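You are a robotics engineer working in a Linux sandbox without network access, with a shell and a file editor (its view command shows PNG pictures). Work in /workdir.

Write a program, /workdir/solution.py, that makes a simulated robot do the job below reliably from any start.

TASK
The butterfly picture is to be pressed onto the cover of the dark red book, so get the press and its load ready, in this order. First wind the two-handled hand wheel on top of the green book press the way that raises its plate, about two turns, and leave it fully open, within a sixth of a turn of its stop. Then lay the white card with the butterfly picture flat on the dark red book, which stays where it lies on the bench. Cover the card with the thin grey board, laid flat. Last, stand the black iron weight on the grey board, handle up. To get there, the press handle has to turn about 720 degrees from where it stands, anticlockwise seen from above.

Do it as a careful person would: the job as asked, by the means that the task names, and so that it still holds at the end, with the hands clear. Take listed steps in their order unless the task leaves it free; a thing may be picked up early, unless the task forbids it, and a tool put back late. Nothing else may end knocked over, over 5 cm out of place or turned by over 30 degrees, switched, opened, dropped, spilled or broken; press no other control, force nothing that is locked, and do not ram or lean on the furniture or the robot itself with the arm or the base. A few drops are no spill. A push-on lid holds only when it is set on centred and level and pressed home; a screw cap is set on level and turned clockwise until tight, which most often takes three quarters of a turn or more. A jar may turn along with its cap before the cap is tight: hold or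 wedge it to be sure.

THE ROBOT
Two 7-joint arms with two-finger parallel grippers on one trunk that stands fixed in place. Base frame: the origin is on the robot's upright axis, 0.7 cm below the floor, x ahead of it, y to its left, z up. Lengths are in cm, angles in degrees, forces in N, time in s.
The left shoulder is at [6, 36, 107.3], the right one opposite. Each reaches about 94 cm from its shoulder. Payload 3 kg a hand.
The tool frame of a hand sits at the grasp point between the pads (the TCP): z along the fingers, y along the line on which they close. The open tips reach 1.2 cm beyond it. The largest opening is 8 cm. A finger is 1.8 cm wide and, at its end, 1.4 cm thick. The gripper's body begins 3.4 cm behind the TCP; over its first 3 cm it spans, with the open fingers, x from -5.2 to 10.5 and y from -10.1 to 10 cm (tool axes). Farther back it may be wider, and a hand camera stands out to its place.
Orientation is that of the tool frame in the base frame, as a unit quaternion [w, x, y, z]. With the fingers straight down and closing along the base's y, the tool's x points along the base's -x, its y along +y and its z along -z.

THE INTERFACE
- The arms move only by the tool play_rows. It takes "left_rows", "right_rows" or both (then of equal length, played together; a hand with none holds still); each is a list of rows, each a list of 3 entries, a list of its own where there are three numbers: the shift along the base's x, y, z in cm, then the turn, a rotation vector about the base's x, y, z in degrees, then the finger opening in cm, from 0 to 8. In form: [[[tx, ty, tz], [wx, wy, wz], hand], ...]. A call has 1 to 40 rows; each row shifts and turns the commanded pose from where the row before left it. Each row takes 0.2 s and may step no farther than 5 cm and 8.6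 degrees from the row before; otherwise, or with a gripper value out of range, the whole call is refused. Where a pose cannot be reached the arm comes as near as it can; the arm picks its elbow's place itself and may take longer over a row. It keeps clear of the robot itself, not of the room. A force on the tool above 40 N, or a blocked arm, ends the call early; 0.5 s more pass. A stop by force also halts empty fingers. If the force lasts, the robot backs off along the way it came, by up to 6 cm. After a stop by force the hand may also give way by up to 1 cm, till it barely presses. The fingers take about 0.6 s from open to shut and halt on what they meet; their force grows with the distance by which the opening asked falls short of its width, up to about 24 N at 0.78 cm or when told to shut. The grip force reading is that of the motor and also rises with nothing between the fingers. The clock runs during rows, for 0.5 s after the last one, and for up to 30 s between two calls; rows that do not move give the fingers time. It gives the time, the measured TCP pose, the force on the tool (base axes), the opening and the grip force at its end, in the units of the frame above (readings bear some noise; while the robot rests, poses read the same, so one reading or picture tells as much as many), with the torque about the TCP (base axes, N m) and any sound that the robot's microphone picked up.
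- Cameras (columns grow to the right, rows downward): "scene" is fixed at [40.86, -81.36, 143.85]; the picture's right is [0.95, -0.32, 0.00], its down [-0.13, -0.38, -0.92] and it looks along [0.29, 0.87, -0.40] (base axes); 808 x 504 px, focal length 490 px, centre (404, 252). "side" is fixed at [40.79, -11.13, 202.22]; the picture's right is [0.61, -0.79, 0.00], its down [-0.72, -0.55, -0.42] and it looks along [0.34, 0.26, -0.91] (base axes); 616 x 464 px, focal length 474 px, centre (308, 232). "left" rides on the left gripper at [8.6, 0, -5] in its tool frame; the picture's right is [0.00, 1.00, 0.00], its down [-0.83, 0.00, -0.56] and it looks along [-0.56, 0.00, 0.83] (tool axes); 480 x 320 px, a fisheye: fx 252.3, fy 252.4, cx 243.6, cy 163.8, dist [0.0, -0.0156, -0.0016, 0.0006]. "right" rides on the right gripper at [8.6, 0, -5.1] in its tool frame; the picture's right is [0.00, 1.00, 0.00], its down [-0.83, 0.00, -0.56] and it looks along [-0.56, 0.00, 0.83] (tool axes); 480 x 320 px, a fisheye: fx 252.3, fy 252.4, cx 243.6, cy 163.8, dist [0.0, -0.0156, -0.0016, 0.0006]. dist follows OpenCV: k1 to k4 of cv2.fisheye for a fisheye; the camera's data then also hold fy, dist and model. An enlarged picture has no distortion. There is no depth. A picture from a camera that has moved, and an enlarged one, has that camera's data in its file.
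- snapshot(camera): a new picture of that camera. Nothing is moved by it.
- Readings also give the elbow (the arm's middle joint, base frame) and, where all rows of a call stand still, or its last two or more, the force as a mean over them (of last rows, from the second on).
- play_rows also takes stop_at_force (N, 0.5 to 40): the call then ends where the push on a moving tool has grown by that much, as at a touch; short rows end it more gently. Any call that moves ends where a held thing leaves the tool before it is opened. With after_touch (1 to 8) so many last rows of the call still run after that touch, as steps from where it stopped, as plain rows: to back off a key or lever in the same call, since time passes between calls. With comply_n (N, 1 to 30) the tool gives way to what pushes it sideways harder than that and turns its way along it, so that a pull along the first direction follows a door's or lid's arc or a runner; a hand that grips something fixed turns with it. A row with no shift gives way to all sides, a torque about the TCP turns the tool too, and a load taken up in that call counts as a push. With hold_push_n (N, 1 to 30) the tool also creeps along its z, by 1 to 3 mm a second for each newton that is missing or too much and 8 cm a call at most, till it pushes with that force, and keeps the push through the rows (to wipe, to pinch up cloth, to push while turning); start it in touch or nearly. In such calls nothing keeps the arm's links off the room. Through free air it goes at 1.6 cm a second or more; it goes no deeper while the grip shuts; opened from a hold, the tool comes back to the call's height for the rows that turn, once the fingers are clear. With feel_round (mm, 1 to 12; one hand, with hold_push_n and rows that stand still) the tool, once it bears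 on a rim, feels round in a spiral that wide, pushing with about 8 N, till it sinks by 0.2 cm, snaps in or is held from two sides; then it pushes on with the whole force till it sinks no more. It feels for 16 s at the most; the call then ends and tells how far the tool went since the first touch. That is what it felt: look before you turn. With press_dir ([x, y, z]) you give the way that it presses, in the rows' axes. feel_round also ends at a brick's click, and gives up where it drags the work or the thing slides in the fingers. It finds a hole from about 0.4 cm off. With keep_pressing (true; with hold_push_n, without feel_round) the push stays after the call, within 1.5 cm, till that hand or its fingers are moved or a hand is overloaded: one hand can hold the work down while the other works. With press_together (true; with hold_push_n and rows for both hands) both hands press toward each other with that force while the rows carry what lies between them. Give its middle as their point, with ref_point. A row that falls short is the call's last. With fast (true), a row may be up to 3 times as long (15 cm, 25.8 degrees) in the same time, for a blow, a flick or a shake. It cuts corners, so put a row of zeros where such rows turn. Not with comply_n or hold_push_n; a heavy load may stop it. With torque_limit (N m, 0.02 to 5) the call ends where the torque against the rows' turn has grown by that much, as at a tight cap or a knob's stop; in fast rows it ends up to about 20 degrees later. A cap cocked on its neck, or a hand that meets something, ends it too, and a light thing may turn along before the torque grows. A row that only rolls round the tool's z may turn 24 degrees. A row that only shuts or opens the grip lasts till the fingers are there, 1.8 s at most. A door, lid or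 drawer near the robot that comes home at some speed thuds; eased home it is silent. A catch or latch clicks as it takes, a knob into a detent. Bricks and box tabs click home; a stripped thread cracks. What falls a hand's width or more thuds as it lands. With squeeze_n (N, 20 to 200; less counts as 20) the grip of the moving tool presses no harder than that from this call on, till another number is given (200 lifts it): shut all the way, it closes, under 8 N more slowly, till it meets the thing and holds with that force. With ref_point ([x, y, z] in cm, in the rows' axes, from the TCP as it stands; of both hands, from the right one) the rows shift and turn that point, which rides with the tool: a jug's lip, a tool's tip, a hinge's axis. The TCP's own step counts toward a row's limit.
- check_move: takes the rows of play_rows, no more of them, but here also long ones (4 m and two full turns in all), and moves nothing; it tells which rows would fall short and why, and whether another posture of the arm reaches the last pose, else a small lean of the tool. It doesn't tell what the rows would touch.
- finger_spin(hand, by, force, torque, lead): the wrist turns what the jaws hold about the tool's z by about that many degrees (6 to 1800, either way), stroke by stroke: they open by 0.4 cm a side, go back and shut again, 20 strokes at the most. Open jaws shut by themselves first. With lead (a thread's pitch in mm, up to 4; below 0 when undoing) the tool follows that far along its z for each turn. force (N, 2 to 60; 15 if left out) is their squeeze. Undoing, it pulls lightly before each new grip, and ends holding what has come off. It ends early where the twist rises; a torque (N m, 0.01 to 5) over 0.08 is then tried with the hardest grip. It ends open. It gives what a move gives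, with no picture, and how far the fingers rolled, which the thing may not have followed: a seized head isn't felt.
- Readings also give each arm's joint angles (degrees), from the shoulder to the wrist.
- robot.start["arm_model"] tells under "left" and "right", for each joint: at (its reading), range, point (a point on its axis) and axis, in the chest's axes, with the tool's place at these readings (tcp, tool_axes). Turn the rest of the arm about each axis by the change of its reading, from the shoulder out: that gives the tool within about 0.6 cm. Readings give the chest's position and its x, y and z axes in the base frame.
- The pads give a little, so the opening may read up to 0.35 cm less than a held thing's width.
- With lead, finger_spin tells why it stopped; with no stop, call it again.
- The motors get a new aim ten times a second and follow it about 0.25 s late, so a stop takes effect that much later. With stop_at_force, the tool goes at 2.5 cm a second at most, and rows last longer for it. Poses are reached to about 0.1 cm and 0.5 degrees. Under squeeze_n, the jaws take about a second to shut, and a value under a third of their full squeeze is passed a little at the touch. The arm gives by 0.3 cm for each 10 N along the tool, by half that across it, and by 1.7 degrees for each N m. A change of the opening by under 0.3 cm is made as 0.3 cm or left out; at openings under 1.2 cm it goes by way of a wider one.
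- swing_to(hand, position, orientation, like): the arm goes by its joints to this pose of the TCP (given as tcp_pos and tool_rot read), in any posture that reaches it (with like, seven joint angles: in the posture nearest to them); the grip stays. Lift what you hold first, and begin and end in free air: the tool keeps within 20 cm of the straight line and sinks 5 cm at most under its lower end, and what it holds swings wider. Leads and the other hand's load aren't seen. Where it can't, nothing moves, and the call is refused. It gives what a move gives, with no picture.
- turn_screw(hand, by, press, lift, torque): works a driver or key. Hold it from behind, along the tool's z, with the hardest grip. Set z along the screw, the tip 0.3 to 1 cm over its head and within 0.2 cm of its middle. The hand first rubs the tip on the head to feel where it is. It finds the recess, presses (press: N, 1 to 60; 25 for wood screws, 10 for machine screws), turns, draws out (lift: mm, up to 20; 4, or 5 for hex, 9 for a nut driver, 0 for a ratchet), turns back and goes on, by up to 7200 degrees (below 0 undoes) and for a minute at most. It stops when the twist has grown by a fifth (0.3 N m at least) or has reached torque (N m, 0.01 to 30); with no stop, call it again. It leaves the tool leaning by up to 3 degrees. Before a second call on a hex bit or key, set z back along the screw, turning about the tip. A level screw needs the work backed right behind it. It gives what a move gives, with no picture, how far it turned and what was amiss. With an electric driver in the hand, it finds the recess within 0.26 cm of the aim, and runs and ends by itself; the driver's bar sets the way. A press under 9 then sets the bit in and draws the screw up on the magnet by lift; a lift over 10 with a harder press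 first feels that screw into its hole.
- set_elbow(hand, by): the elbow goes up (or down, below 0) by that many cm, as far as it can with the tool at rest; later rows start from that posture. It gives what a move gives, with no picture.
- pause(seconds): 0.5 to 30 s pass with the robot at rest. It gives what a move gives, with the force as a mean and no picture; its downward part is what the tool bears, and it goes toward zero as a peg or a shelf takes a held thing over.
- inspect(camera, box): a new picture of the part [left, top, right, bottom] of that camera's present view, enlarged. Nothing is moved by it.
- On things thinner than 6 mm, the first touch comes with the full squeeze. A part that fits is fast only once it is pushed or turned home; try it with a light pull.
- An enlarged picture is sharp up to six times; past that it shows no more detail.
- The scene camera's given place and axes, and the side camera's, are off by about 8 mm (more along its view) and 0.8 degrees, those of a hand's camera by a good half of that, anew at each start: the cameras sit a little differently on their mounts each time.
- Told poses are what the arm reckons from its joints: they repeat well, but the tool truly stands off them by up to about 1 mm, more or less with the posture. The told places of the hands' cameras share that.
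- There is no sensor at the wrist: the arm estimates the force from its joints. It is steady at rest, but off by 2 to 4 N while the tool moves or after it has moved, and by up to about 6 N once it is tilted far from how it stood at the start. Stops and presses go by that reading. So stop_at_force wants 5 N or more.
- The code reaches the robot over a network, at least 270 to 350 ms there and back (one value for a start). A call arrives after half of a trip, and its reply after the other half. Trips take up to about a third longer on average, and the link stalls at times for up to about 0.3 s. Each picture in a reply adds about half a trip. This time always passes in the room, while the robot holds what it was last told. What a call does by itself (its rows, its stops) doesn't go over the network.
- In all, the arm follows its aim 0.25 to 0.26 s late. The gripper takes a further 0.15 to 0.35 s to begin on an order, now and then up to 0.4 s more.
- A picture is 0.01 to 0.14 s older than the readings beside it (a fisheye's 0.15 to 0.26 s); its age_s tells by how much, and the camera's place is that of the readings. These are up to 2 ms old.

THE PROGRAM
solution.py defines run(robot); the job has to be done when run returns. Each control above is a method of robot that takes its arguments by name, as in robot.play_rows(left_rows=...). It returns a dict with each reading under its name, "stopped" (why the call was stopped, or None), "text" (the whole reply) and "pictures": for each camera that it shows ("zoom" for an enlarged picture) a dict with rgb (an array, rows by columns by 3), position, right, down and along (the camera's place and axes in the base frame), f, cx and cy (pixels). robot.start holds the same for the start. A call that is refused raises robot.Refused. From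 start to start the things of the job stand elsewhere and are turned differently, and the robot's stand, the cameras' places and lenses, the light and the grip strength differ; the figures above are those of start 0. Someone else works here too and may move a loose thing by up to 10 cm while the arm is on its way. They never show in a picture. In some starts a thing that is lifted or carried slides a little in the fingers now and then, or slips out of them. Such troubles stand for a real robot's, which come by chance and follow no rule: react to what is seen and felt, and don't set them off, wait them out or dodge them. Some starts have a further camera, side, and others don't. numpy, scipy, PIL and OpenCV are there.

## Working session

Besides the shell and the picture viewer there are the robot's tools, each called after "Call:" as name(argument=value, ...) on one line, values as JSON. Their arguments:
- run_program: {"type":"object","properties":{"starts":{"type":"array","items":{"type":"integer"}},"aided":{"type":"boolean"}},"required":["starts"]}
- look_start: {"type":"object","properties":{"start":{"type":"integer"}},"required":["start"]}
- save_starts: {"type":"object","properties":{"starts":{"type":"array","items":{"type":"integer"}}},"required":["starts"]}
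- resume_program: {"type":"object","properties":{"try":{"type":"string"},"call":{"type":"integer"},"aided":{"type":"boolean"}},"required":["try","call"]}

Start 0 reads:
t: 0.0
left_tcp_pos: [46.6, 13.45, 132.1]
left_tool_rot: [0.0, 0.0, 1.0, 0.0]
left_wrist_force: [0.0, 0.0, 0.0]
left_ft_torque: [0.0, 0.0, 0.0]
left_width: 8.0
left_gripper_force: 0.0
left_joint angles: [18.9, -13.9, 8.4, 96.7, 2.0, 97.0, 27.3]
left_elbow: [5.9, 34.81, 139.9]
right_tcp_pos: [43.42, -21.46, 136.79]
right_tool_rot: [0.001, -0.001, 1.0, 0.0]
right_wrist_force: [0.0, 0.0, 0.0]
right_ft_torque: [0.0, 0.0, 0.0]
right_width: 8.0
right_gripper_force: 0.1
right_joint angles: [9.2, -21.5, 8.5, 96.4, 3.2, 104.7, 17.9]
right_elbow: [1.91, -35.41, 139.69]
chest position: [-0.01, 0.0, 107.28]
chest axes: [[1.0, 0.0, 0.0], [0.0, 1.0, 0.0], [0.0, 0.0, 1.0]]
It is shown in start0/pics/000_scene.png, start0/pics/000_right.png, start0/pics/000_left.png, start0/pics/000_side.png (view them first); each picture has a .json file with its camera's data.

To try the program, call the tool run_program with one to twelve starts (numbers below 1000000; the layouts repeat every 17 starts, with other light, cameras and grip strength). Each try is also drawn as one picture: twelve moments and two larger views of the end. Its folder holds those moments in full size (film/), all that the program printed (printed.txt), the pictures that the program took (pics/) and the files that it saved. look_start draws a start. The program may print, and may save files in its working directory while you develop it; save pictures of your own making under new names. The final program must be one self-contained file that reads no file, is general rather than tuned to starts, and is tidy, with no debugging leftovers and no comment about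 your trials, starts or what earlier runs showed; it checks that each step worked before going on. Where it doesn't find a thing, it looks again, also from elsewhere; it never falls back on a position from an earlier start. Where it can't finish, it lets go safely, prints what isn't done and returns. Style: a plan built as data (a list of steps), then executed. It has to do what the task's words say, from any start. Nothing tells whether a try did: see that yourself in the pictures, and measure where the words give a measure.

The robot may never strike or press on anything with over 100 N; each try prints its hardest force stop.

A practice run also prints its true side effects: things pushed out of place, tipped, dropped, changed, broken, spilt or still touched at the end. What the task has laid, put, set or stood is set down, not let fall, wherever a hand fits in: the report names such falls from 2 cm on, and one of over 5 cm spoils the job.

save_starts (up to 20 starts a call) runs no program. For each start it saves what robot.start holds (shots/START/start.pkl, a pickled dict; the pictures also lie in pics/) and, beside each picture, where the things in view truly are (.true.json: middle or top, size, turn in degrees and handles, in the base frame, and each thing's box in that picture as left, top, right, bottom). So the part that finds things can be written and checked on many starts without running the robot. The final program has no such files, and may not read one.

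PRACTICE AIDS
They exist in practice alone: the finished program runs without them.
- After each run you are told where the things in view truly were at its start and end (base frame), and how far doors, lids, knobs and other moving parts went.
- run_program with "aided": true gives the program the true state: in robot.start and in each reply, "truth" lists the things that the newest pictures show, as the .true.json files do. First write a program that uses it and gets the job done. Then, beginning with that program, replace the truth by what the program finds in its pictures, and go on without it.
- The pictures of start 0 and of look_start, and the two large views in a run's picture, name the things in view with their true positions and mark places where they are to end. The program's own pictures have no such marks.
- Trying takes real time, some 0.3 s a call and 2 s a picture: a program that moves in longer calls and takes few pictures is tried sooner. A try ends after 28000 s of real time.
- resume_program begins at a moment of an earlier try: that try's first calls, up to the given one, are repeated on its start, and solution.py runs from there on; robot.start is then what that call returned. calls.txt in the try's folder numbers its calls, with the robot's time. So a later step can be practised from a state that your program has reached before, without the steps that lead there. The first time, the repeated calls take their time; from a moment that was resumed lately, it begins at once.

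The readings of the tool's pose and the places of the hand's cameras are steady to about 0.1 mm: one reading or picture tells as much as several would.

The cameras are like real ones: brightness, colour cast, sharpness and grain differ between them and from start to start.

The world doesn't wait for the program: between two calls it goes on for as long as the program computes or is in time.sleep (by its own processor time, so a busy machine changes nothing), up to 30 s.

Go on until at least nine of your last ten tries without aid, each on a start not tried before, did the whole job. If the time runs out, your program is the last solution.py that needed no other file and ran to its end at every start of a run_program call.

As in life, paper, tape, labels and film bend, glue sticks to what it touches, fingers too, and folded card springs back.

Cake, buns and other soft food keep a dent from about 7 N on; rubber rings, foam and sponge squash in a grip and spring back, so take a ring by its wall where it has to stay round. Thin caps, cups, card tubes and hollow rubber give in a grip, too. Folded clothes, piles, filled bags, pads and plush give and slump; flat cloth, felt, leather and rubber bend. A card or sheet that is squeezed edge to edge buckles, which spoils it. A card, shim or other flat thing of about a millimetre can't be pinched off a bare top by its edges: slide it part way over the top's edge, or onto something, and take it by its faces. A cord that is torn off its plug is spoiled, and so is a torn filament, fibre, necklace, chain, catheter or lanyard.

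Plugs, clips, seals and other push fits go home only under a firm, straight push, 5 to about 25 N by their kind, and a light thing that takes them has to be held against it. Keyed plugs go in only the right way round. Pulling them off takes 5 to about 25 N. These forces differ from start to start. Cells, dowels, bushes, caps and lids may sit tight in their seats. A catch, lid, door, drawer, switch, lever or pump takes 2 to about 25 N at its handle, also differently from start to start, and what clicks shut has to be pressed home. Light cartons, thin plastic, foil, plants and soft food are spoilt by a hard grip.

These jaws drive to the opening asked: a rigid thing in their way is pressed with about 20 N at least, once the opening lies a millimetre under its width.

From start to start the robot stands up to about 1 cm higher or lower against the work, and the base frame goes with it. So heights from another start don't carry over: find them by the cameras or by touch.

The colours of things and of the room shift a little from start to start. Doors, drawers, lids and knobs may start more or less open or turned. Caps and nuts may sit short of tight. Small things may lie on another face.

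```bash
cd /workdir; ls -laR . | head -50; cat start0/pics/*.json; nproc; free -g; python3 -c "import cv2, scipy, numpy; print(cv2.__version__, scipy.__version__, numpy.__version__)"
```

```text
.:
total 16
drwxr-xr-x  4 agent agent 4096 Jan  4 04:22 .
drwxr-xr-x 22 root  root  4096 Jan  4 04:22 ..
drwxr-xr-x  2 agent agent 4096 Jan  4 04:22 pics
drwxr-xr-x  3 agent agent 4096 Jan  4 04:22 start0

./pics:
total 8
drwxr-xr-x 2 agent agent 4096 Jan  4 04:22 .
drwxr-xr-x 4 agent agent 4096 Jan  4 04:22 ..

./start0:
total 12
drwxr-xr-x 3 agent agent 4096 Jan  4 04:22 .
drwxr-xr-x 4 agent agent 4096 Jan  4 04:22 ..
drwxr-xr-x 2 agent agent 4096 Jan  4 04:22 pics

./start0/pics:
total 1364
drwxr-xr-x 2 agent agent   4096 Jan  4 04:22 .
drwxr-xr-x 3 agent agent   4096 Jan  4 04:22 ..
-rw-r--r-- 1 agent agent    266 Jan  1  1970 000_left.json
-rw-r--r-- 1 agent agent 218490 Jan  1  1970 000_left.png
-rw-r--r-- 1 agent agent    269 Jan  1  1970 000_right.json
-rw-r--r-- 1 agent agent 208258 Jan  1  1970 000_right.png
-rw-r--r-- 1 agent agent    194 Jan  1  1970 000_scene.json
-rw-r--r-- 1 agent agent 583499 Jan  1  1970 000_scene.png
-rw-r--r-- 1 agent agent    195 Jan  1  1970 000_side.json
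-rw-r--r-- 1 agent agent 353328 Jan  1  1970 000_side.png
{"position": [37.9, 13.4, 137.11], "right": [-0.0009, 1.0, -0.0003], "down": [0.8272, 0.0009, 0.5618], "along": [0.5618, 0.0002, -0.8272], "f": 252.3, "cx": 243.6, "cy": 163.8, "fy": 252.4, "dist": [0.0, -0.0156, -0.0016, 0.0006], "model": "fisheye", "age_s": 0.203}{"position": [34.92, -21.51, 141.87], "right": [-0.0021, 1.0, -0.0004], "down": [0.8266, 0.0019, 0.5629], "along": [0.5628, 0.0008, -0.8266], "f": 252.3, "cx": 243.6, "cy": 163.8, "fy": 252.4, "dist": [0.0, -0.0156, -0.0016, 0.0006], "model": "fisheye", "age_s": 0.172}{"position": [40.86, -81.36, 143.85], "right": [0.9478, -0.319, 0.0], "down": [-0.128, -0.3802, -0.916], "along": [0.2922, 0.8682, -0.4011], "f": 490.1, "cx": 404.0, "cy": 252.0, "age_s": 0.102}{"position": [40.79, -11.13, 202.22], "right": [0.6085, -0.7936, 0.0], "down": [-0.719, -0.5513, -0.4233], "along": [0.3359, 0.2576, -0.906], "f": 473.5, "cx": 308.0, "cy": 232.0, "age_s": 0.068}2
               total        used        free      shared  buff/cache   available
Mem:               3           0           3           0           0           3
Swap:              0           0           0
4.12.0 1.16.1 2.3.5
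```

View /workdir/start0/pics/000_scene.png

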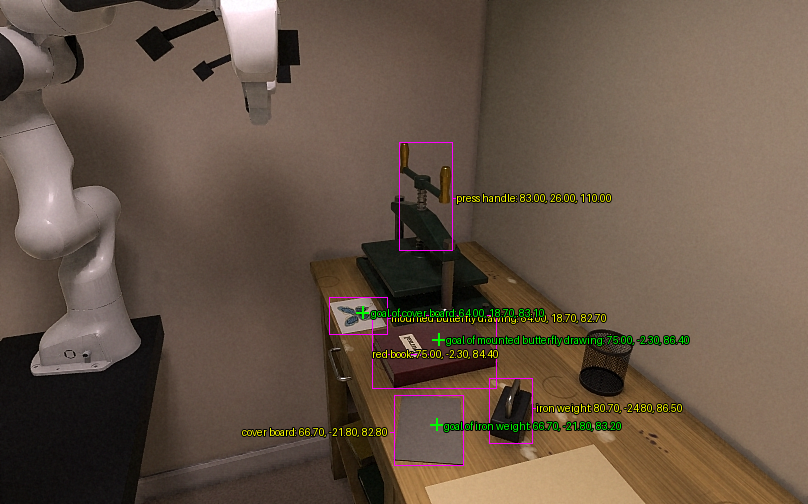

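View /workdir/start0/pics/000_side.png

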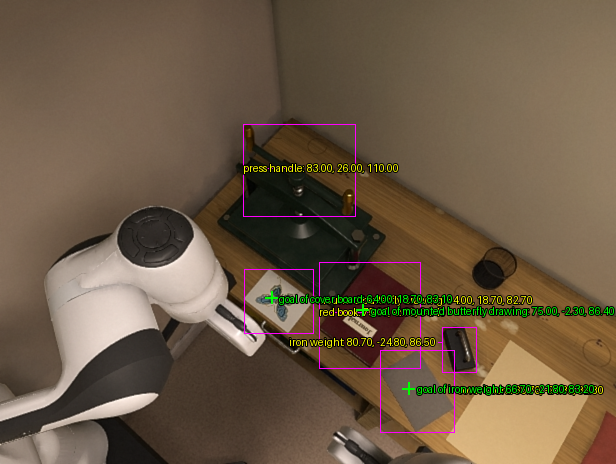

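View /workdir/start0/pics/000_left.png

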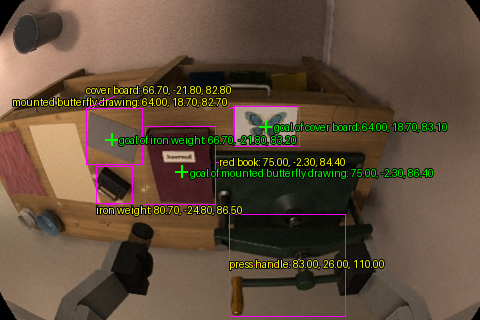

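View /workdir/start0/pics/000_right.png

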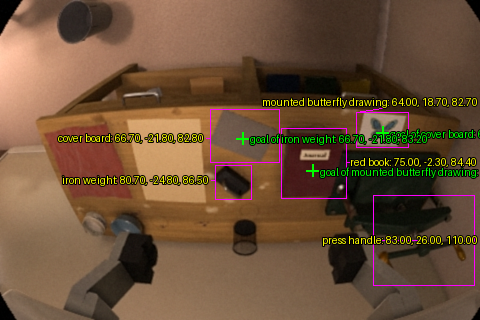

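Call:
save_starts(starts=[0,1,2,3,4,5,6,7,8,9,10,11,12,13,14,15,16])

```text
shots/0: start.pkl, pics/000_scene.true.json, pics/000_right.true.json, pics/000_left.true.json, pics/000_side.true.json
shots/1: start.pkl, pics/000_scene.true.json, pics/000_right.true.json, pics/000_left.true.json, pics/000_side.true.json
shots/2: start.pkl, pics/000_scene.true.json, pics/000_right.true.json, pics/000_left.true.json, pics/000_side.true.json
shots/3: start.pkl, pics/000_scene.true.json, pics/000_right.true.json, pics/000_left.true.json, pics/000_side.true.json
shots/4: start.pkl, pics/000_scene.true.json, pics/000_right.true.json, pics/000_left.true.json, pics/000_side.true.json
shots/5: start.pkl, pics/000_scene.true.json, pics/000_right.true.json, pics/000_left.true.json, pics/000_side.true.json
shots/6: start.pkl, pics/000_scene.true.json, pics/000_right.true.json, pics/000_left.true.json, pics/000_side.true.json
shots/7: start.pkl, pics/000_scene.true.json, pics/000_right.true.json, pics/000_left.true.json, pics/000_side.true.json
shots/8: start.pkl, pics/000_scene.true.json, pics/000_right.true.json, pics/000_left.true.json, pics/000_side.true.json
shots/9: start.pkl, pics/000_scene.true.json, pics/000_right.true.json, pics/000_left.true.json, pics/000_side.true.json
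shots/10: start.pkl, pics/000_scene.true.json, pics/000_right.true.json, pics/000_left.true.json, pics/000_side.true.json
shots/11: start.pkl, pics/000_scene.true.json, pics/000_right.true.json, pics/000_left.true.json, pics/000_side.true.json
shots/12: start.pkl, pics/000_scene.true.json, pics/000_right.true.json, pics/000_left.true.json, pics/000_side.true.json
shots/13: start.pkl, pics/000_scene.true.json, pics/000_right.true.json, pics/000_left.true.json, pics/000_side.true.json
shots/14: start.pkl, pics/000_scene.true.json, pics/000_right.true.json, pics/000_left.true.json, pics/000_side.true.json
shots/15: start.pkl, pics/000_scene.true.json, pics/000_right.true.json, pics/000_left.true.json, pics/000_side.true.json
shots/16: start.pkl, pics/000_scene.true.json, pics/000_right.true.json, pics/000_left.true.json, pics/000_side.true.json
```

```bash
cd /workdir; ls -R shots/0; cat shots/0/pics/000_scene.true.json; echo; cat shots/0/pics/000_left.true.json; echo; python3 -c "
import pickle
s=pickle.load(open('shots/0/start.pkl','rb'))
for k,v in s.items():
    if k=='pictures':
        for c,p in v.items(): print(c,{a:(b if a!='rgb' else b.shape) for a,b in p.items()})
    else: print(k,repr(v))
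"
```

```text
shots/0:
pics
start.pkl

shots/0/pics:
000_left.json
000_left.png
000_left.true.json
000_right.json
000_right.png
000_right.true.json
000_scene.json
000_scene.png
000_scene.true.json
000_side.json
000_side.png
000_side.true.json
{"time_s": 0.0, "things": [{"name": "press handle", "centre": [83.0, 26.0, 110.0], "handles": [[83.1, 39.5, 116.4], [83.0, 12.5, 116.4]], "moves": "turns", "axis": [0.0, 0.0, -1.0], "pivot": [83.0, 26.0, 112.2], "now": 720.0, "shut_open": [0.0, 2340.0], "box": [399, 142, 452, 250]}, {"name": "mounted butterfly drawing", "centre": [64.0, 18.7, 82.7], "size": [14.8, 10.5, 0.2], "yaw": 90.0, "tilt": 0, "foot_top_z": [82.7, 82.8], "box": [329, 297, 387, 334]}, {"name": "red book", "centre": [75.0, -2.3, 84.4], "size": [15.6, 21.8, 3.4], "yaw": 90.0, "tilt": 0, "foot_top_z": [82.7, 86.1], "box": [372, 315, 496, 388]}, {"name": "cover board", "centre": [66.7, -21.8, 82.8], "size": [11.0, 15.5, 0.2], "yaw": 156.0, "tilt": 0, "foot_top_z": [82.7, 82.9], "box": [394, 395, 463, 465]}, {"name": "iron weight", "centre": [80.7, -24.8, 86.5], "size": [10.0, 5.0, 7.7], "yaw": -134.0, "tilt": 0, "foot_top_z": [82.7, 90.3], "box": [489, 378, 532, 443]}]}
{"time_s": 0.0, "things": [{"name": "press handle", "centre": [83.0, 26.0, 110.0], "handles": [[83.1, 39.5, 116.4], [83.0, 12.5, 116.4]], "moves": "turns", "axis": [0.0, 0.0, -1.0], "pivot": [83.0, 26.0, 112.2], "now": 720.0, "shut_open": [0.0, 2340.0], "box": [229, 214, 345, 316]}, {"name": "mounted butterfly drawing", "centre": [64.0, 18.7, 82.7], "size": [14.8, 10.5, 0.2], "yaw": 90.0, "tilt": 0, "foot_top_z": [82.7, 82.8], "box": [234, 106, 299, 146]}, {"name": "red book", "centre": [75.0, -2.3, 84.4], "size": [15.6, 21.8, 3.4], "yaw": 90.0, "tilt": 0, "foot_top_z": [82.7, 86.1], "box": [145, 126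, 215, 204]}, {"name": "cover board", "centre": [66.7, -21.8, 82.8], "size": [11.0, 15.5, 0.2], "yaw": 156.0, "tilt": 0, "foot_top_z": [82.7, 82.9], "box": [86, 108, 142, 164]}, {"name": "iron weight", "centre": [80.7, -24.8, 86.5], "size": [10.0, 5.0, 7.7], "yaw": -134.0, "tilt": 0, "foot_top_z": [82.7, 90.3], "box": [96, 166, 132, 203]}]}
stopped None
text 't: 0.0\nleft_tcp_pos: [46.6, 13.45, 132.1]\nleft_tool_rot: [0.0, 0.0, 1.0, 0.0]\nleft_wrist_force: [0.0, 0.0, 0.0]\nleft_ft_torque: [0.0, 0.0, 0.0]\nleft_width: 8.0\nleft_gripper_force: 0.0\nleft_joint angles: [18.9, -13.9, 8.4, 96.7, 2.0, 97.0, 27.3]\nleft_elbow: [5.9, 34.81, 139.9]\nright_tcp_pos: [43.42, -21.46, 136.79]\nright_tool_rot: [0.001, -0.001, 1.0, 0.0]\nright_wrist_force: [0.0, 0.0, 0.0]\nright_ft_torque: [0.0, 0.0, 0.0]\nright_width: 8.0\nright_gripper_force: 0.1\nright_joint angles: [9.2, -21.5, 8.5, 96.4, 3.2, 104.7, 17.9]\nright_elbow: [1.91, -35.41, 139.69]\nchest position: [-0.01, 0.0, 107.28]\nchest axes: [[1.0, 0.0, 0.0], [0.0, 1.0, 0.0], [0.0, 0.0, 1.0]]'
t 0.0
left_tcp_pos [46.6, 13.45, 132.1]
left_tool_rot [0.0, 0.0, 1.0, 0.0]
left_wrist_force [0.0, 0.0, 0.0]
left_ft_torque [0.0, 0.0, 0.0]
left_width 8.0
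left_gripper_force 0.0
left_joint angles [18.9, -13.9, 8.4, 96.7, 2.0, 97.0, 27.3]
left_elbow [5.9, 34.81, 139.9]
right_tcp_pos [43.42, -21.46, 136.79]
right_tool_rot [0.001, -0.001, 1.0, 0.0]
right_wrist_force [0.0, 0.0, 0.0]
right_ft_torque [0.0, 0.0, 0.0]
right_width 8.0
right_gripper_force 0.1
right_joint angles [9.2, -21.5, 8.5, 96.4, 3.2, 104.7, 17.9]
right_elbow [1.91, -35.41, 139.69]
chest position [-0.01, 0.0, 107.28]
chest axes [[1.0, 0.0, 0.0], [0.0, 1.0, 0.0], [0.0, 0.0, 1.0]]
scene {'position': array([ 40.86, -81.36, 143.85]), 'right': array([ 0.9478, -0.319 ,  0.    ]), 'down': array([-0.128 , -0.3802, -0.916 ]), 'along': array([ 0.2922,  0.8682, -0.4011]), 'f': 490.1, 'cx': 404.0, 'cy': 252.0, 'age_s': 0.102, 'rgb': (504, 808, 3)}
right {'position': array([ 34.92, -21.51, 141.87]), 'right': array([-2.1e-03,  1.0e+00, -4.0e-04]), 'down': array([0.8266, 0.0019, 0.5629]), 'along': array([ 5.628e-01,  8.000e-04, -8.266e-01]), 'f': 252.3, 'cx': 243.6, 'cy': 163.8, 'fy': 252.4, 'dist': array([ 0.    , -0.0156, -0.0016,  0.0006]), 'model': 'fisheye', 'age_s': 0.172, 'rgb': (320, 480, 3)}
left {'position': array([ 37.9 ,  13.4 , 137.11]), 'right': array([-9.e-04,  1.e+00, -3.e-04]), 'down': array([0.8272, 0.0009, 0.5618]), 'along': array([ 5.618e-01,  2.000e-04, -8.272e-01]), 'f': 252.3, 'cx': 243.6, 'cy': 163.8, 'fy': 252.4, 'dist': array([ 0.    , -0.0156, -0.0016,  0.0006]), 'model': 'fisheye', 'age_s': 0.203, 'rgb': (320, 480, 3)}
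side {'position': array([ 40.79, -11.13, 202.22]), 'right': array([ 0.6085, -0.7936,  0.    ]), 'down': array([-0.719 , -0.5513, -0.4233]), 'along': array([ 0.3359,  0.2576, -0.906 ]), 'f': 473.5, 'cx': 308.0, 'cy': 232.0, 'age_s': 0.068, 'rgb': (464, 616, 3)}
arm_model {'left': {'at': [18.89, -13.89, 8.37, 96.75, 2.01, 96.99, 27.27], 'range': [[-164.0, 164.0], [-99.0, 99.0], [-164.0, 164.0], [6.0, 174.0], [-164.0, 164.0], [-33.0, 179.0], [-209.0, 119.0]], 'point': [[6.0, 36.0, 0.0], [6.0, 36.0, 0.0], [-1.18, 38.46, 30.68], [5.93, 34.75, 32.64], [38.79, 17.5, 45.5], [38.79, 17.5, 45.5], [46.61, 13.47, 34.8]], 'axis': [[0.0, 0.0, -1.0], [0.3238, 0.9461, 0.0], [0.2271, -0.0777, -0.9708], [0.454, 0.8903, 0.0349], [-0.8823, 0.4547, -0.1218], [0.4581, 0.8889, 0.0], [-0.0001, 0.0, 1.0]], 'slides': [False, False, False, False, False, False, False], 'tcp': [46.61, 13.47, 24.8], 'tool_axes': [[-1.0, -0.0001, -0.0001], [-0.0001, 1.0, 0.0], [0.0001, 0.0, -1.0]]}, 'right': {'at': [9.23, -21.51, 8.51, 96.44, 3.19, 104.75, 17.9], 'range': [[-164.0, 164.0], [-99.0, 99.0], [-164.0, 164.0], [6.0, 174.0], [-164.0, 164.0], [-33.0, 179.0], [-209.0, 119.0]], 'point': [[6.0, -36.0, 0.0], [6.0, -36.0, 0.0], [-5.44, -37.86, 29.4], [1.86, -35.44, 32.39], [35.02, -24.19, 50.18], [35.02, -24.19, 50.18], [43.41, -21.47, 39.49]], 'axis': [[0.0, 0.0, 1.0], [-0.1604, 0.987, 0.0], [-0.3619, -0.0588, 0.9304], [-0.2946, 0.9541, -0.0543], [0.9195, 0.2984, 0.2559], [-0.3086, 0.9512, -0.0004], [0.0015, 0.0, -1.0]], 'slides': [False, False, False, False, False, False, False], 'tcp': [43.42, -21.47, 29.49], 'tool_axes': [[-1.0, -0.0013, -0.0015], [-0.0013, 1.0, 0.0], [0.0015, 0.0, -1.0]]}}
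```

```bash
cd /workdir; python3 -c "
import json,pickle,glob
for i in range(17):
    th={}
    for f in glob.glob(f'shots/{i}/pics/*.true.json'):
        for t in json.load(open(f))['things']: th[t['name']]=t
    s=pickle.load(open(f'shots/{i}/start.pkl','rb'))
    print('==',i,s['left_tcp_pos'],s['right_tcp_pos'],s['chest position'],list(s['pictures']), s['pictures']['scene']['position'])
    for n,t in th.items():
        print('  ',n[:12],{k:v for k,v in t.items() if k not in('name','box','moves','axis','shut_open','tilt')})
"
python3 -c "
from PIL import Image
for cam,w,h,c in (('scene',808,504,3),('side',616,464,3),('left',480,320,4),('right',480,320,4)):
  for part,rg in enumerate((range(0,9),range(9,17))):
    im=Image.new('RGB',(w*3,h*3))
    for k,i in enumerate(rg):
        try: im.paste(Image.open(f'shots/{i}/pics/000_{cam}.png'),(k%3*w,k//3*h))
        except Exception as e: pass
    im.save(f'pics/m_{cam}{part}.png')
"
```

```text
== 0 [46.6, 13.45, 132.1] [43.42, -21.46, 136.79] [-0.01, 0.0, 107.28] ['scene', 'right', 'left', 'side'] [ 40.86 -81.36 143.85]
   press handle {'centre': [83.0, 26.0, 110.0], 'handles': [[83.1, 39.5, 116.4], [83.0, 12.5, 116.4]], 'pivot': [83.0, 26.0, 112.2], 'now': 720.0}
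   mounted butt {'centre': [64.0, 18.7, 82.7], 'size': [14.8, 10.5, 0.2], 'yaw': 90.0, 'foot_top_z': [82.7, 82.8]}
   red book {'centre': [75.0, -2.3, 84.4], 'size': [15.6, 21.8, 3.4], 'yaw': 90.0, 'foot_top_z': [82.7, 86.1]}
   cover board {'centre': [66.7, -21.8, 82.8], 'size': [11.0, 15.5, 0.2], 'yaw': 156.0, 'foot_top_z': [82.7, 82.9]}
   iron weight {'centre': [80.7, -24.8, 86.5], 'size': [10.0, 5.0, 7.7], 'yaw': -134.0, 'foot_top_z': [82.7, 90.3]}
== 1 [46.49, 13.89, 130.92] [43.5, -33.08, 132.31] [-0.0, 0.01, 107.32] ['scene', 'right', 'left', 'side'] [  22.83 -114.24  158.87]
   press handle {'centre': [81.9, 15.7, 109.9], 'handles': [[83.3, 29.1, 116.2], [80.5, 2.3, 116.2]], 'pivot': [81.9, 15.7, 112.0], 'now': 720.0}
   mounted butt {'centre': [62.5, 6.2, 82.6], 'size': [14.8, 10.5, 0.2], 'yaw': 87.0, 'foot_top_z': [82.5, 82.7]}
   red book {'centre': [70.9, -12.5, 84.2], 'size': [15.6, 21.8, 3.4], 'yaw': 84.0, 'foot_top_z': [82.5, 85.9]}
   cover board {'centre': [60.8, -34.7, 82.7], 'size': [11.0, 15.5, 0.2], 'yaw': -97.0, 'foot_top_z': [82.5, 82.8]}
   iron weight {'centre': [90.8, -21.6, 86.4], 'size': [10.0, 5.0, 7.7], 'yaw': -95.0, 'foot_top_z': [82.5, 90.2]}
== 2 [47.43, 10.0, 134.01] [55.34, -32.49, 132.44] [0.01, -0.0, 107.3] ['scene', 'right', 'left', 'side'] [ 15.35 -67.18 143.6 ]
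   press handle {'centre': [89.4, 15.4, 108.4], 'handles': [[90.7, 28.9, 114.7], [88.0, 2.0, 114.7]], 'pivot': [89.4, 15.4, 110.5], 'now': 720.0}
   mounted butt {'centre': [69.6, 8.5, 81.1], 'size': [14.8, 10.5, 0.2], 'yaw': 84.0, 'foot_top_z': [81.0, 81.2]}
   red book {'centre': [75.3, -14.5, 82.7], 'size': [15.6, 21.8, 3.4], 'yaw': -4.0, 'foot_top_z': [81.0, 84.4]}
   cover board {'centre': [70.8, -30.8, 81.2], 'size': [11.0, 15.5, 0.2], 'yaw': 85.0, 'foot_top_z': [81.0, 81.3]}
   iron weight {'centre': [89.7, -27.5, 84.9], 'size': [10.0, 5.0, 7.7], 'yaw': -10.0, 'foot_top_z': [81.0, 88.7]}
== 3 [55.88, 14.2, 132.08] [49.28, -30.68, 131.51] [0.0, -0.01, 107.31] ['scene', 'right', 'left', 'side'] [ 14.78 -74.39 147.34]
   press handle {'centre': [87.1, 13.3, 109.9], 'handles': [[88.6, 26.7, 116.3], [85.6, -0.2, 116.3]], 'pivot': [87.1, 13.3, 112.1], 'now': 720.0}
   mounted butt {'centre': [67.4, 7.4, 82.7], 'size': [14.8, 10.5, 0.2], 'yaw': 84.0, 'foot_top_z': [82.6, 82.7]}
   red book {'centre': [76.0, -14.7, 84.3], 'size': [15.6, 21.8, 3.4], 'yaw': 84.0, 'foot_top_z': [82.6, 86.0]}
   cover board {'centre': [66.5, -35.3, 82.7], 'size': [11.0, 15.5, 0.2], 'yaw': 86.0, 'foot_top_z': [82.6, 82.8]}
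   iron weight {'centre': [82.3, -29.5, 86.4], 'size': [10.0, 5.0, 7.7], 'yaw': -34.0, 'foot_top_z': [82.6, 90.3]}
== 4 [51.63, 16.13, 132.91] [54.49, -34.31, 129.13] [-0.02, 0.01, 107.3] ['scene', 'right', 'left', 'side'] [  44.73 -117.49  154.97]
   press handle {'centre': [86.8, 20.7, 108.8], 'handles': [[87.9, 34.2, 115.1], [85.8, 7.3, 115.1]], 'pivot': [86.8, 20.7, 110.9], 'now': 720.0}
   mounted butt {'centre': [67.2, 13.7, 81.5], 'size': [14.8, 10.5, 0.2], 'yaw': 86.0, 'foot_top_z': [81.4, 81.6]}
   red book {'centre': [76.6, -8.1, 83.1], 'size': [15.6, 21.8, 3.4], 'yaw': 86.0, 'foot_top_z': [81.4, 84.8]}
   cover board {'centre': [73.8, -26.9, 81.6], 'size': [11.0, 15.5, 0.2], 'yaw': -176.0, 'foot_top_z': [81.4, 81.7]}
   iron weight {'centre': [88.1, -30.2, 85.3], 'size': [10.0, 5.0, 7.7], 'yaw': -68.0, 'foot_top_z': [81.4, 89.1]}
== 5 [47.27, 11.27, 136.15] [53.53, -39.51, 128.68] [0.02, -0.01, 107.29] ['scene', 'right', 'left', 'side'] [ 87.39 -91.59 130.96]
   press handle {'centre': [82.6, 16.3, 108.9], 'handles': [[83.8, 29.8, 115.2], [81.4, 2.9, 115.2]], 'pivot': [82.6, 16.3, 111.0], 'now': 720.0}
   mounted butt {'centre': [62.7, 18.7, 81.6], 'size': [14.8, 10.5, 0.2], 'yaw': 96.0, 'foot_top_z': [81.5, 81.7]}
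   red book {'centre': [72.0, -12.6, 83.2], 'size': [15.6, 21.8, 3.4], 'yaw': 85.0, 'foot_top_z': [81.5, 84.9]}
   cover board {'centre': [57.8, -29.8, 81.7], 'size': [11.0, 15.5, 0.2], 'yaw': 173.0, 'foot_top_z': [81.5, 81.8]}
   iron weight {'centre': [72.1, -35.8, 85.4], 'size': [10.0, 5.0, 7.7], 'yaw': -133.0, 'foot_top_z': [81.5, 89.2]}
== 6 [45.43, 16.94, 135.09] [53.35, -20.42, 131.69] [0.01, 0.0, 107.29] ['scene', 'right', 'left', 'side'] [ 40.4  -74.59 145.26]
   press handle {'centre': [77.2, 32.5, 110.2], 'handles': [[76.0, 45.9, 116.6], [78.5, 19.0, 116.6]], 'pivot': [77.2, 32.5, 112.4], 'now': 720.0}
   mounted butt {'centre': [59.2, 21.3, 82.9], 'size': [14.8, 10.5, 0.2], 'yaw': 95.0, 'foot_top_z': [82.9, 83.0]}
   red book {'centre': [67.5, 1.0, 84.6], 'size': [15.6, 21.8, 3.4], 'yaw': 95.0, 'foot_top_z': [82.9, 86.3]}
   cover board {'centre': [72.4, -16.7, 83.0], 'size': [11.0, 15.5, 0.2], 'yaw': -2.0, 'foot_top_z': [82.9, 83.1]}
   iron weight {'centre': [85.7, -18.0, 86.7], 'size': [10.0, 5.0, 7.7], 'yaw': 141.0, 'foot_top_z': [82.9, 90.5]}
== 7 [37.52, 44.38, 137.49] [33.63, 0.97, 139.07] [-0.0, -0.0, 107.31] ['scene', 'right', 'left', 'side'] [ 63.99 -46.54 136.37]
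   press handle {'centre': [44.5, 78.4, 109.7], 'handles': [[35.0, 87.9, 116.1], [54.1, 68.9, 116.1]], 'pivot': [44.5, 78.4, 111.9], 'now': 720.0}
   mounted butt {'centre': [37.2, 58.9, 82.5], 'size': [14.8, 10.5, 0.2], 'yaw': 135.0, 'foot_top_z': [82.4, 82.5]}
   red book {'centre': [59.8, 51.8, 84.1], 'size': [15.6, 21.8, 3.4], 'yaw': 135.0, 'foot_top_z': [82.4, 85.8]}
   cover board {'centre': [78.2, 41.1, 82.5], 'size': [11.0, 15.5, 0.2], 'yaw': -55.0, 'foot_top_z': [82.4, 82.6]}
   iron weight {'centre': [75.0, 62.5, 86.2], 'size': [10.0, 5.0, 7.7], 'yaw': 164.0, 'foot_top_z': [82.4, 90.0]}
== 8 [39.51, 41.51, 131.24] [33.33, 4.23, 139.99] [-0.0, -0.01, 107.31] ['scene', 'right', 'left', 'side'] [112.52 -48.01 162.27]
   press handle {'centre': [37.6, 79.5, 110.2], 'handles': [[27.0, 87.8, 116.6], [48.2, 71.2, 116.6]], 'pivot': [37.6, 79.5, 112.4], 'now': 720.0}
   mounted butt {'centre': [33.5, 56.4, 83.0], 'size': [14.8, 10.5, 0.2], 'yaw': 142.0, 'foot_top_z': [82.9, 83.0]}
   red book {'centre': [59.2, 59.0, 84.6], 'size': [15.6, 21.8, 3.4], 'yaw': 151.0, 'foot_top_z': [82.9, 86.3]}
   cover board {'centre': [66.0, 34.6, 83.0], 'size': [11.0, 15.5, 0.2], 'yaw': 129.0, 'foot_top_z': [82.9, 83.1]}
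   iron weight {'centre': [75.8, 56.9, 86.7], 'size': [10.0, 5.0, 7.7], 'yaw': -134.0, 'foot_top_z': [82.9, 90.6]}
== 9 [46.34, 14.69, 136.3] [52.27, -25.25, 137.09] [-0.01, 0.01, 107.3] ['scene', 'right', 'left', 'side'] [ 22.23 -69.93 126.47]
   press handle {'centre': [79.7, 25.9, 110.0], 'handles': [[79.6, 39.4, 116.4], [79.9, 12.4, 116.4]], 'pivot': [79.7, 25.9, 112.2], 'now': 720.0}
   mounted butt {'centre': [60.8, 17.6, 82.7], 'size': [14.8, 10.5, 0.2], 'yaw': 91.0, 'foot_top_z': [82.7, 82.8]}
   red book {'centre': [68.3, -7.5, 84.4], 'size': [15.6, 21.8, 3.4], 'yaw': 92.0, 'foot_top_z': [82.7, 86.1]}
   cover board {'centre': [66.2, -21.4, 82.8], 'size': [11.0, 15.5, 0.2], 'yaw': 91.0, 'foot_top_z': [82.7, 82.9]}
   iron weight {'centre': [93.9, -9.5, 86.5], 'size': [10.0, 5.0, 7.7], 'yaw': -135.0, 'foot_top_z': [82.7, 90.3]}
== 10 [52.56, 16.41, 130.33] [46.7, -31.56, 132.61] [0.0, -0.01, 107.31] ['scene', 'right', 'left', 'side'] [  87.72 -125.01  133.04]
   press handle {'centre': [83.0, 18.7, 109.2], 'handles': [[83.9, 32.1, 115.5], [82.1, 5.2, 115.5]], 'pivot': [83.0, 18.7, 111.3], 'now': 720.0}
   mounted butt {'centre': [63.5, 11.5, 81.9], 'size': [14.8, 10.5, 0.2], 'yaw': 86.0, 'foot_top_z': [81.8, 82.0]}
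   red book {'centre': [81.7, -14.5, 83.5], 'size': [15.6, 21.8, 3.4], 'yaw': -89.0, 'foot_top_z': [81.8, 85.2]}
   cover board {'centre': [62.0, -31.1, 82.0], 'size': [11.0, 15.5, 0.2], 'yaw': -97.0, 'foot_top_z': [81.8, 82.1]}
   iron weight {'centre': [79.9, -34.2, 85.7], 'size': [10.0, 5.0, 7.7], 'yaw': -100.0, 'foot_top_z': [81.8, 89.5]}
== 11 [44.3, 19.71, 132.18] [58.32, -18.91, 128.54] [0.0, 0.01, 107.3] ['scene', 'right', 'left', 'side'] [ 22.83 -71.   134.22]
   press handle {'centre': [82.1, 28.5, 108.8], 'handles': [[81.0, 41.9, 115.2], [83.2, 15.0, 115.2]], 'pivot': [82.1, 28.5, 111.0], 'now': 720.0}
   mounted butt {'centre': [64.0, 16.5, 81.6], 'size': [14.8, 10.5, 0.2], 'yaw': 104.0, 'foot_top_z': [81.5, 81.6]}
   red book {'centre': [76.6, -1.8, 83.2], 'size': [15.6, 21.8, 3.4], 'yaw': 95.0, 'foot_top_z': [81.5, 84.9]}
   cover board {'centre': [75.8, -21.4, 81.6], 'size': [11.0, 15.5, 0.2], 'yaw': 170.0, 'foot_top_z': [81.5, 81.7]}
   iron weight {'centre': [93.7, -19.9, 85.3], 'size': [10.0, 5.0, 7.7], 'yaw': -19.0, 'foot_top_z': [81.5, 89.2]}
== 12 [46.58, 13.54, 134.94] [56.21, -32.25, 135.46] [0.01, -0.0, 107.3] ['scene', 'right', 'left', 'side'] [ -1.92 -60.1  131.69]
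   press handle {'centre': [87.2, 15.3, 110.1], 'handles': [[88.5, 28.8, 116.4], [85.9, 1.9, 116.4]], 'pivot': [87.2, 15.3, 112.2], 'now': 720.0}
   mounted butt {'centre': [66.3, 5.3, 82.8], 'size': [14.8, 10.5, 0.2], 'yaw': 80.0, 'foot_top_z': [82.7, 82.9]}
   red book {'centre': [76.4, -14.2, 84.4], 'size': [15.6, 21.8, 3.4], 'yaw': 85.0, 'foot_top_z': [82.7, 86.1]}
   cover board {'centre': [70.6, -32.1, 82.8], 'size': [11.0, 15.5, 0.2], 'yaw': 170.0, 'foot_top_z': [82.7, 83.0]}
   iron weight {'centre': [89.8, -33.7, 86.5], 'size': [10.0, 5.0, 7.7], 'yaw': -145.0, 'foot_top_z': [82.7, 90.4]}
== 13 [46.25, 14.66, 131.78] [60.36, -30.56, 130.44] [-0.01, 0.0, 107.32] ['scene', 'right', 'left', 'side'] [ 31.01 -82.19 127.37]
   press handle {'centre': [81.1, 20.7, 108.4], 'handles': [[82.2, 34.1, 114.8], [80.0, 7.2, 114.8]], 'pivot': [81.1, 20.7, 110.6], 'now': 720.0}
   mounted butt {'centre': [61.4, 13.8, 81.1], 'size': [14.8, 10.5, 0.2], 'yaw': 85.0, 'foot_top_z': [81.1, 81.2]}
   red book {'centre': [62.7, -8.2, 82.8], 'size': [15.6, 21.8, 3.4], 'yaw': 83.0, 'foot_top_z': [81.1, 84.5]}
   cover board {'centre': [64.7, -25.2, 81.2], 'size': [11.0, 15.5, 0.2], 'yaw': 107.0, 'foot_top_z': [81.1, 81.3]}
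   iron weight {'centre': [86.6, -20.8, 84.9], 'size': [10.0, 5.0, 7.7], 'yaw': -48.0, 'foot_top_z': [81.1, 88.7]}
== 14 [35.17, 37.54, 136.4] [33.05, 5.79, 135.29] [0.02, 0.01, 107.33] ['scene', 'right', 'left', 'side'] [ 69.55 -85.03 146.97]
   press handle {'centre': [51.2, 73.4, 108.4], 'handles': [[42.0, 83.4, 114.7], [60.3, 63.5, 114.7]], 'pivot': [51.2, 73.4, 110.5], 'now': 720.0}
   mounted butt {'centre': [42.9, 54.5, 81.1], 'size': [14.8, 10.5, 0.2], 'yaw': 133.0, 'foot_top_z': [81.0, 81.2]}
   red book {'centre': [65.2, 46.5, 82.7], 'size': [15.6, 21.8, 3.4], 'yaw': 133.0, 'foot_top_z': [81.0, 84.4]}
   cover board {'centre': [76.1, 31.7, 81.1], 'size': [11.0, 15.5, 0.2], 'yaw': -69.0, 'foot_top_z': [81.0, 81.3]}
   iron weight {'centre': [93.7, 39.0, 84.9], 'size': [10.0, 5.0, 7.7], 'yaw': 46.0, 'foot_top_z': [81.0, 88.7]}
== 15 [47.47, 10.11, 133.13] [41.14, -25.68, 133.95] [0.01, 0.01, 107.3] ['scene', 'right', 'left', 'side'] [ 36.39 -78.26 146.6 ]
   press handle {'centre': [84.4, 19.4, 110.1], 'handles': [[85.5, 32.8, 116.4], [83.4, 5.9, 116.4]], 'pivot': [84.4, 19.4, 112.2], 'now': 720.0}
   mounted butt {'centre': [64.8, 12.0, 82.8], 'size': [14.8, 10.5, 0.2], 'yaw': 85.0, 'foot_top_z': [82.7, 82.9]}
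   red book {'centre': [74.1, -9.8, 84.4], 'size': [15.6, 21.8, 3.4], 'yaw': 85.0, 'foot_top_z': [82.7, 86.1]}
   cover board {'centre': [67.1, -24.1, 82.8], 'size': [11.0, 15.5, 0.2], 'yaw': 86.0, 'foot_top_z': [82.7, 83.0]}
   iron weight {'centre': [87.0, -27.8, 86.6], 'size': [10.0, 5.0, 7.7], 'yaw': -80.0, 'foot_top_z': [82.7, 90.4]}
== 16 [46.15, 15.0, 134.85] [50.1, -21.78, 135.92] [0.0, 0.02, 107.29] ['scene', 'right', 'left', 'side'] [  2.92 -56.5  130.29]
   press handle {'centre': [85.6, 28.3, 109.4], 'handles': [[85.5, 41.8, 115.8], [85.7, 14.8, 115.8]], 'pivot': [85.6, 28.3, 111.6], 'now': 720.0}
   mounted butt {'centre': [65.5, 22.0, 82.2], 'size': [14.8, 10.5, 0.2], 'yaw': -83.0, 'foot_top_z': [82.1, 82.2]}
   red book {'centre': [78.7, -4.0, 83.8], 'size': [15.6, 21.8, 3.4], 'yaw': -84.0, 'foot_top_z': [82.1, 85.5]}
   cover board {'centre': [70.1, -21.8, 82.2], 'size': [11.0, 15.5, 0.2], 'yaw': 90.0, 'foot_top_z': [82.1, 82.3]}
   iron weight {'centre': [90.8, -21.2, 85.9], 'size': [10.0, 5.0, 7.7], 'yaw': -106.0, 'foot_top_z': [82.1, 89.8]}
```

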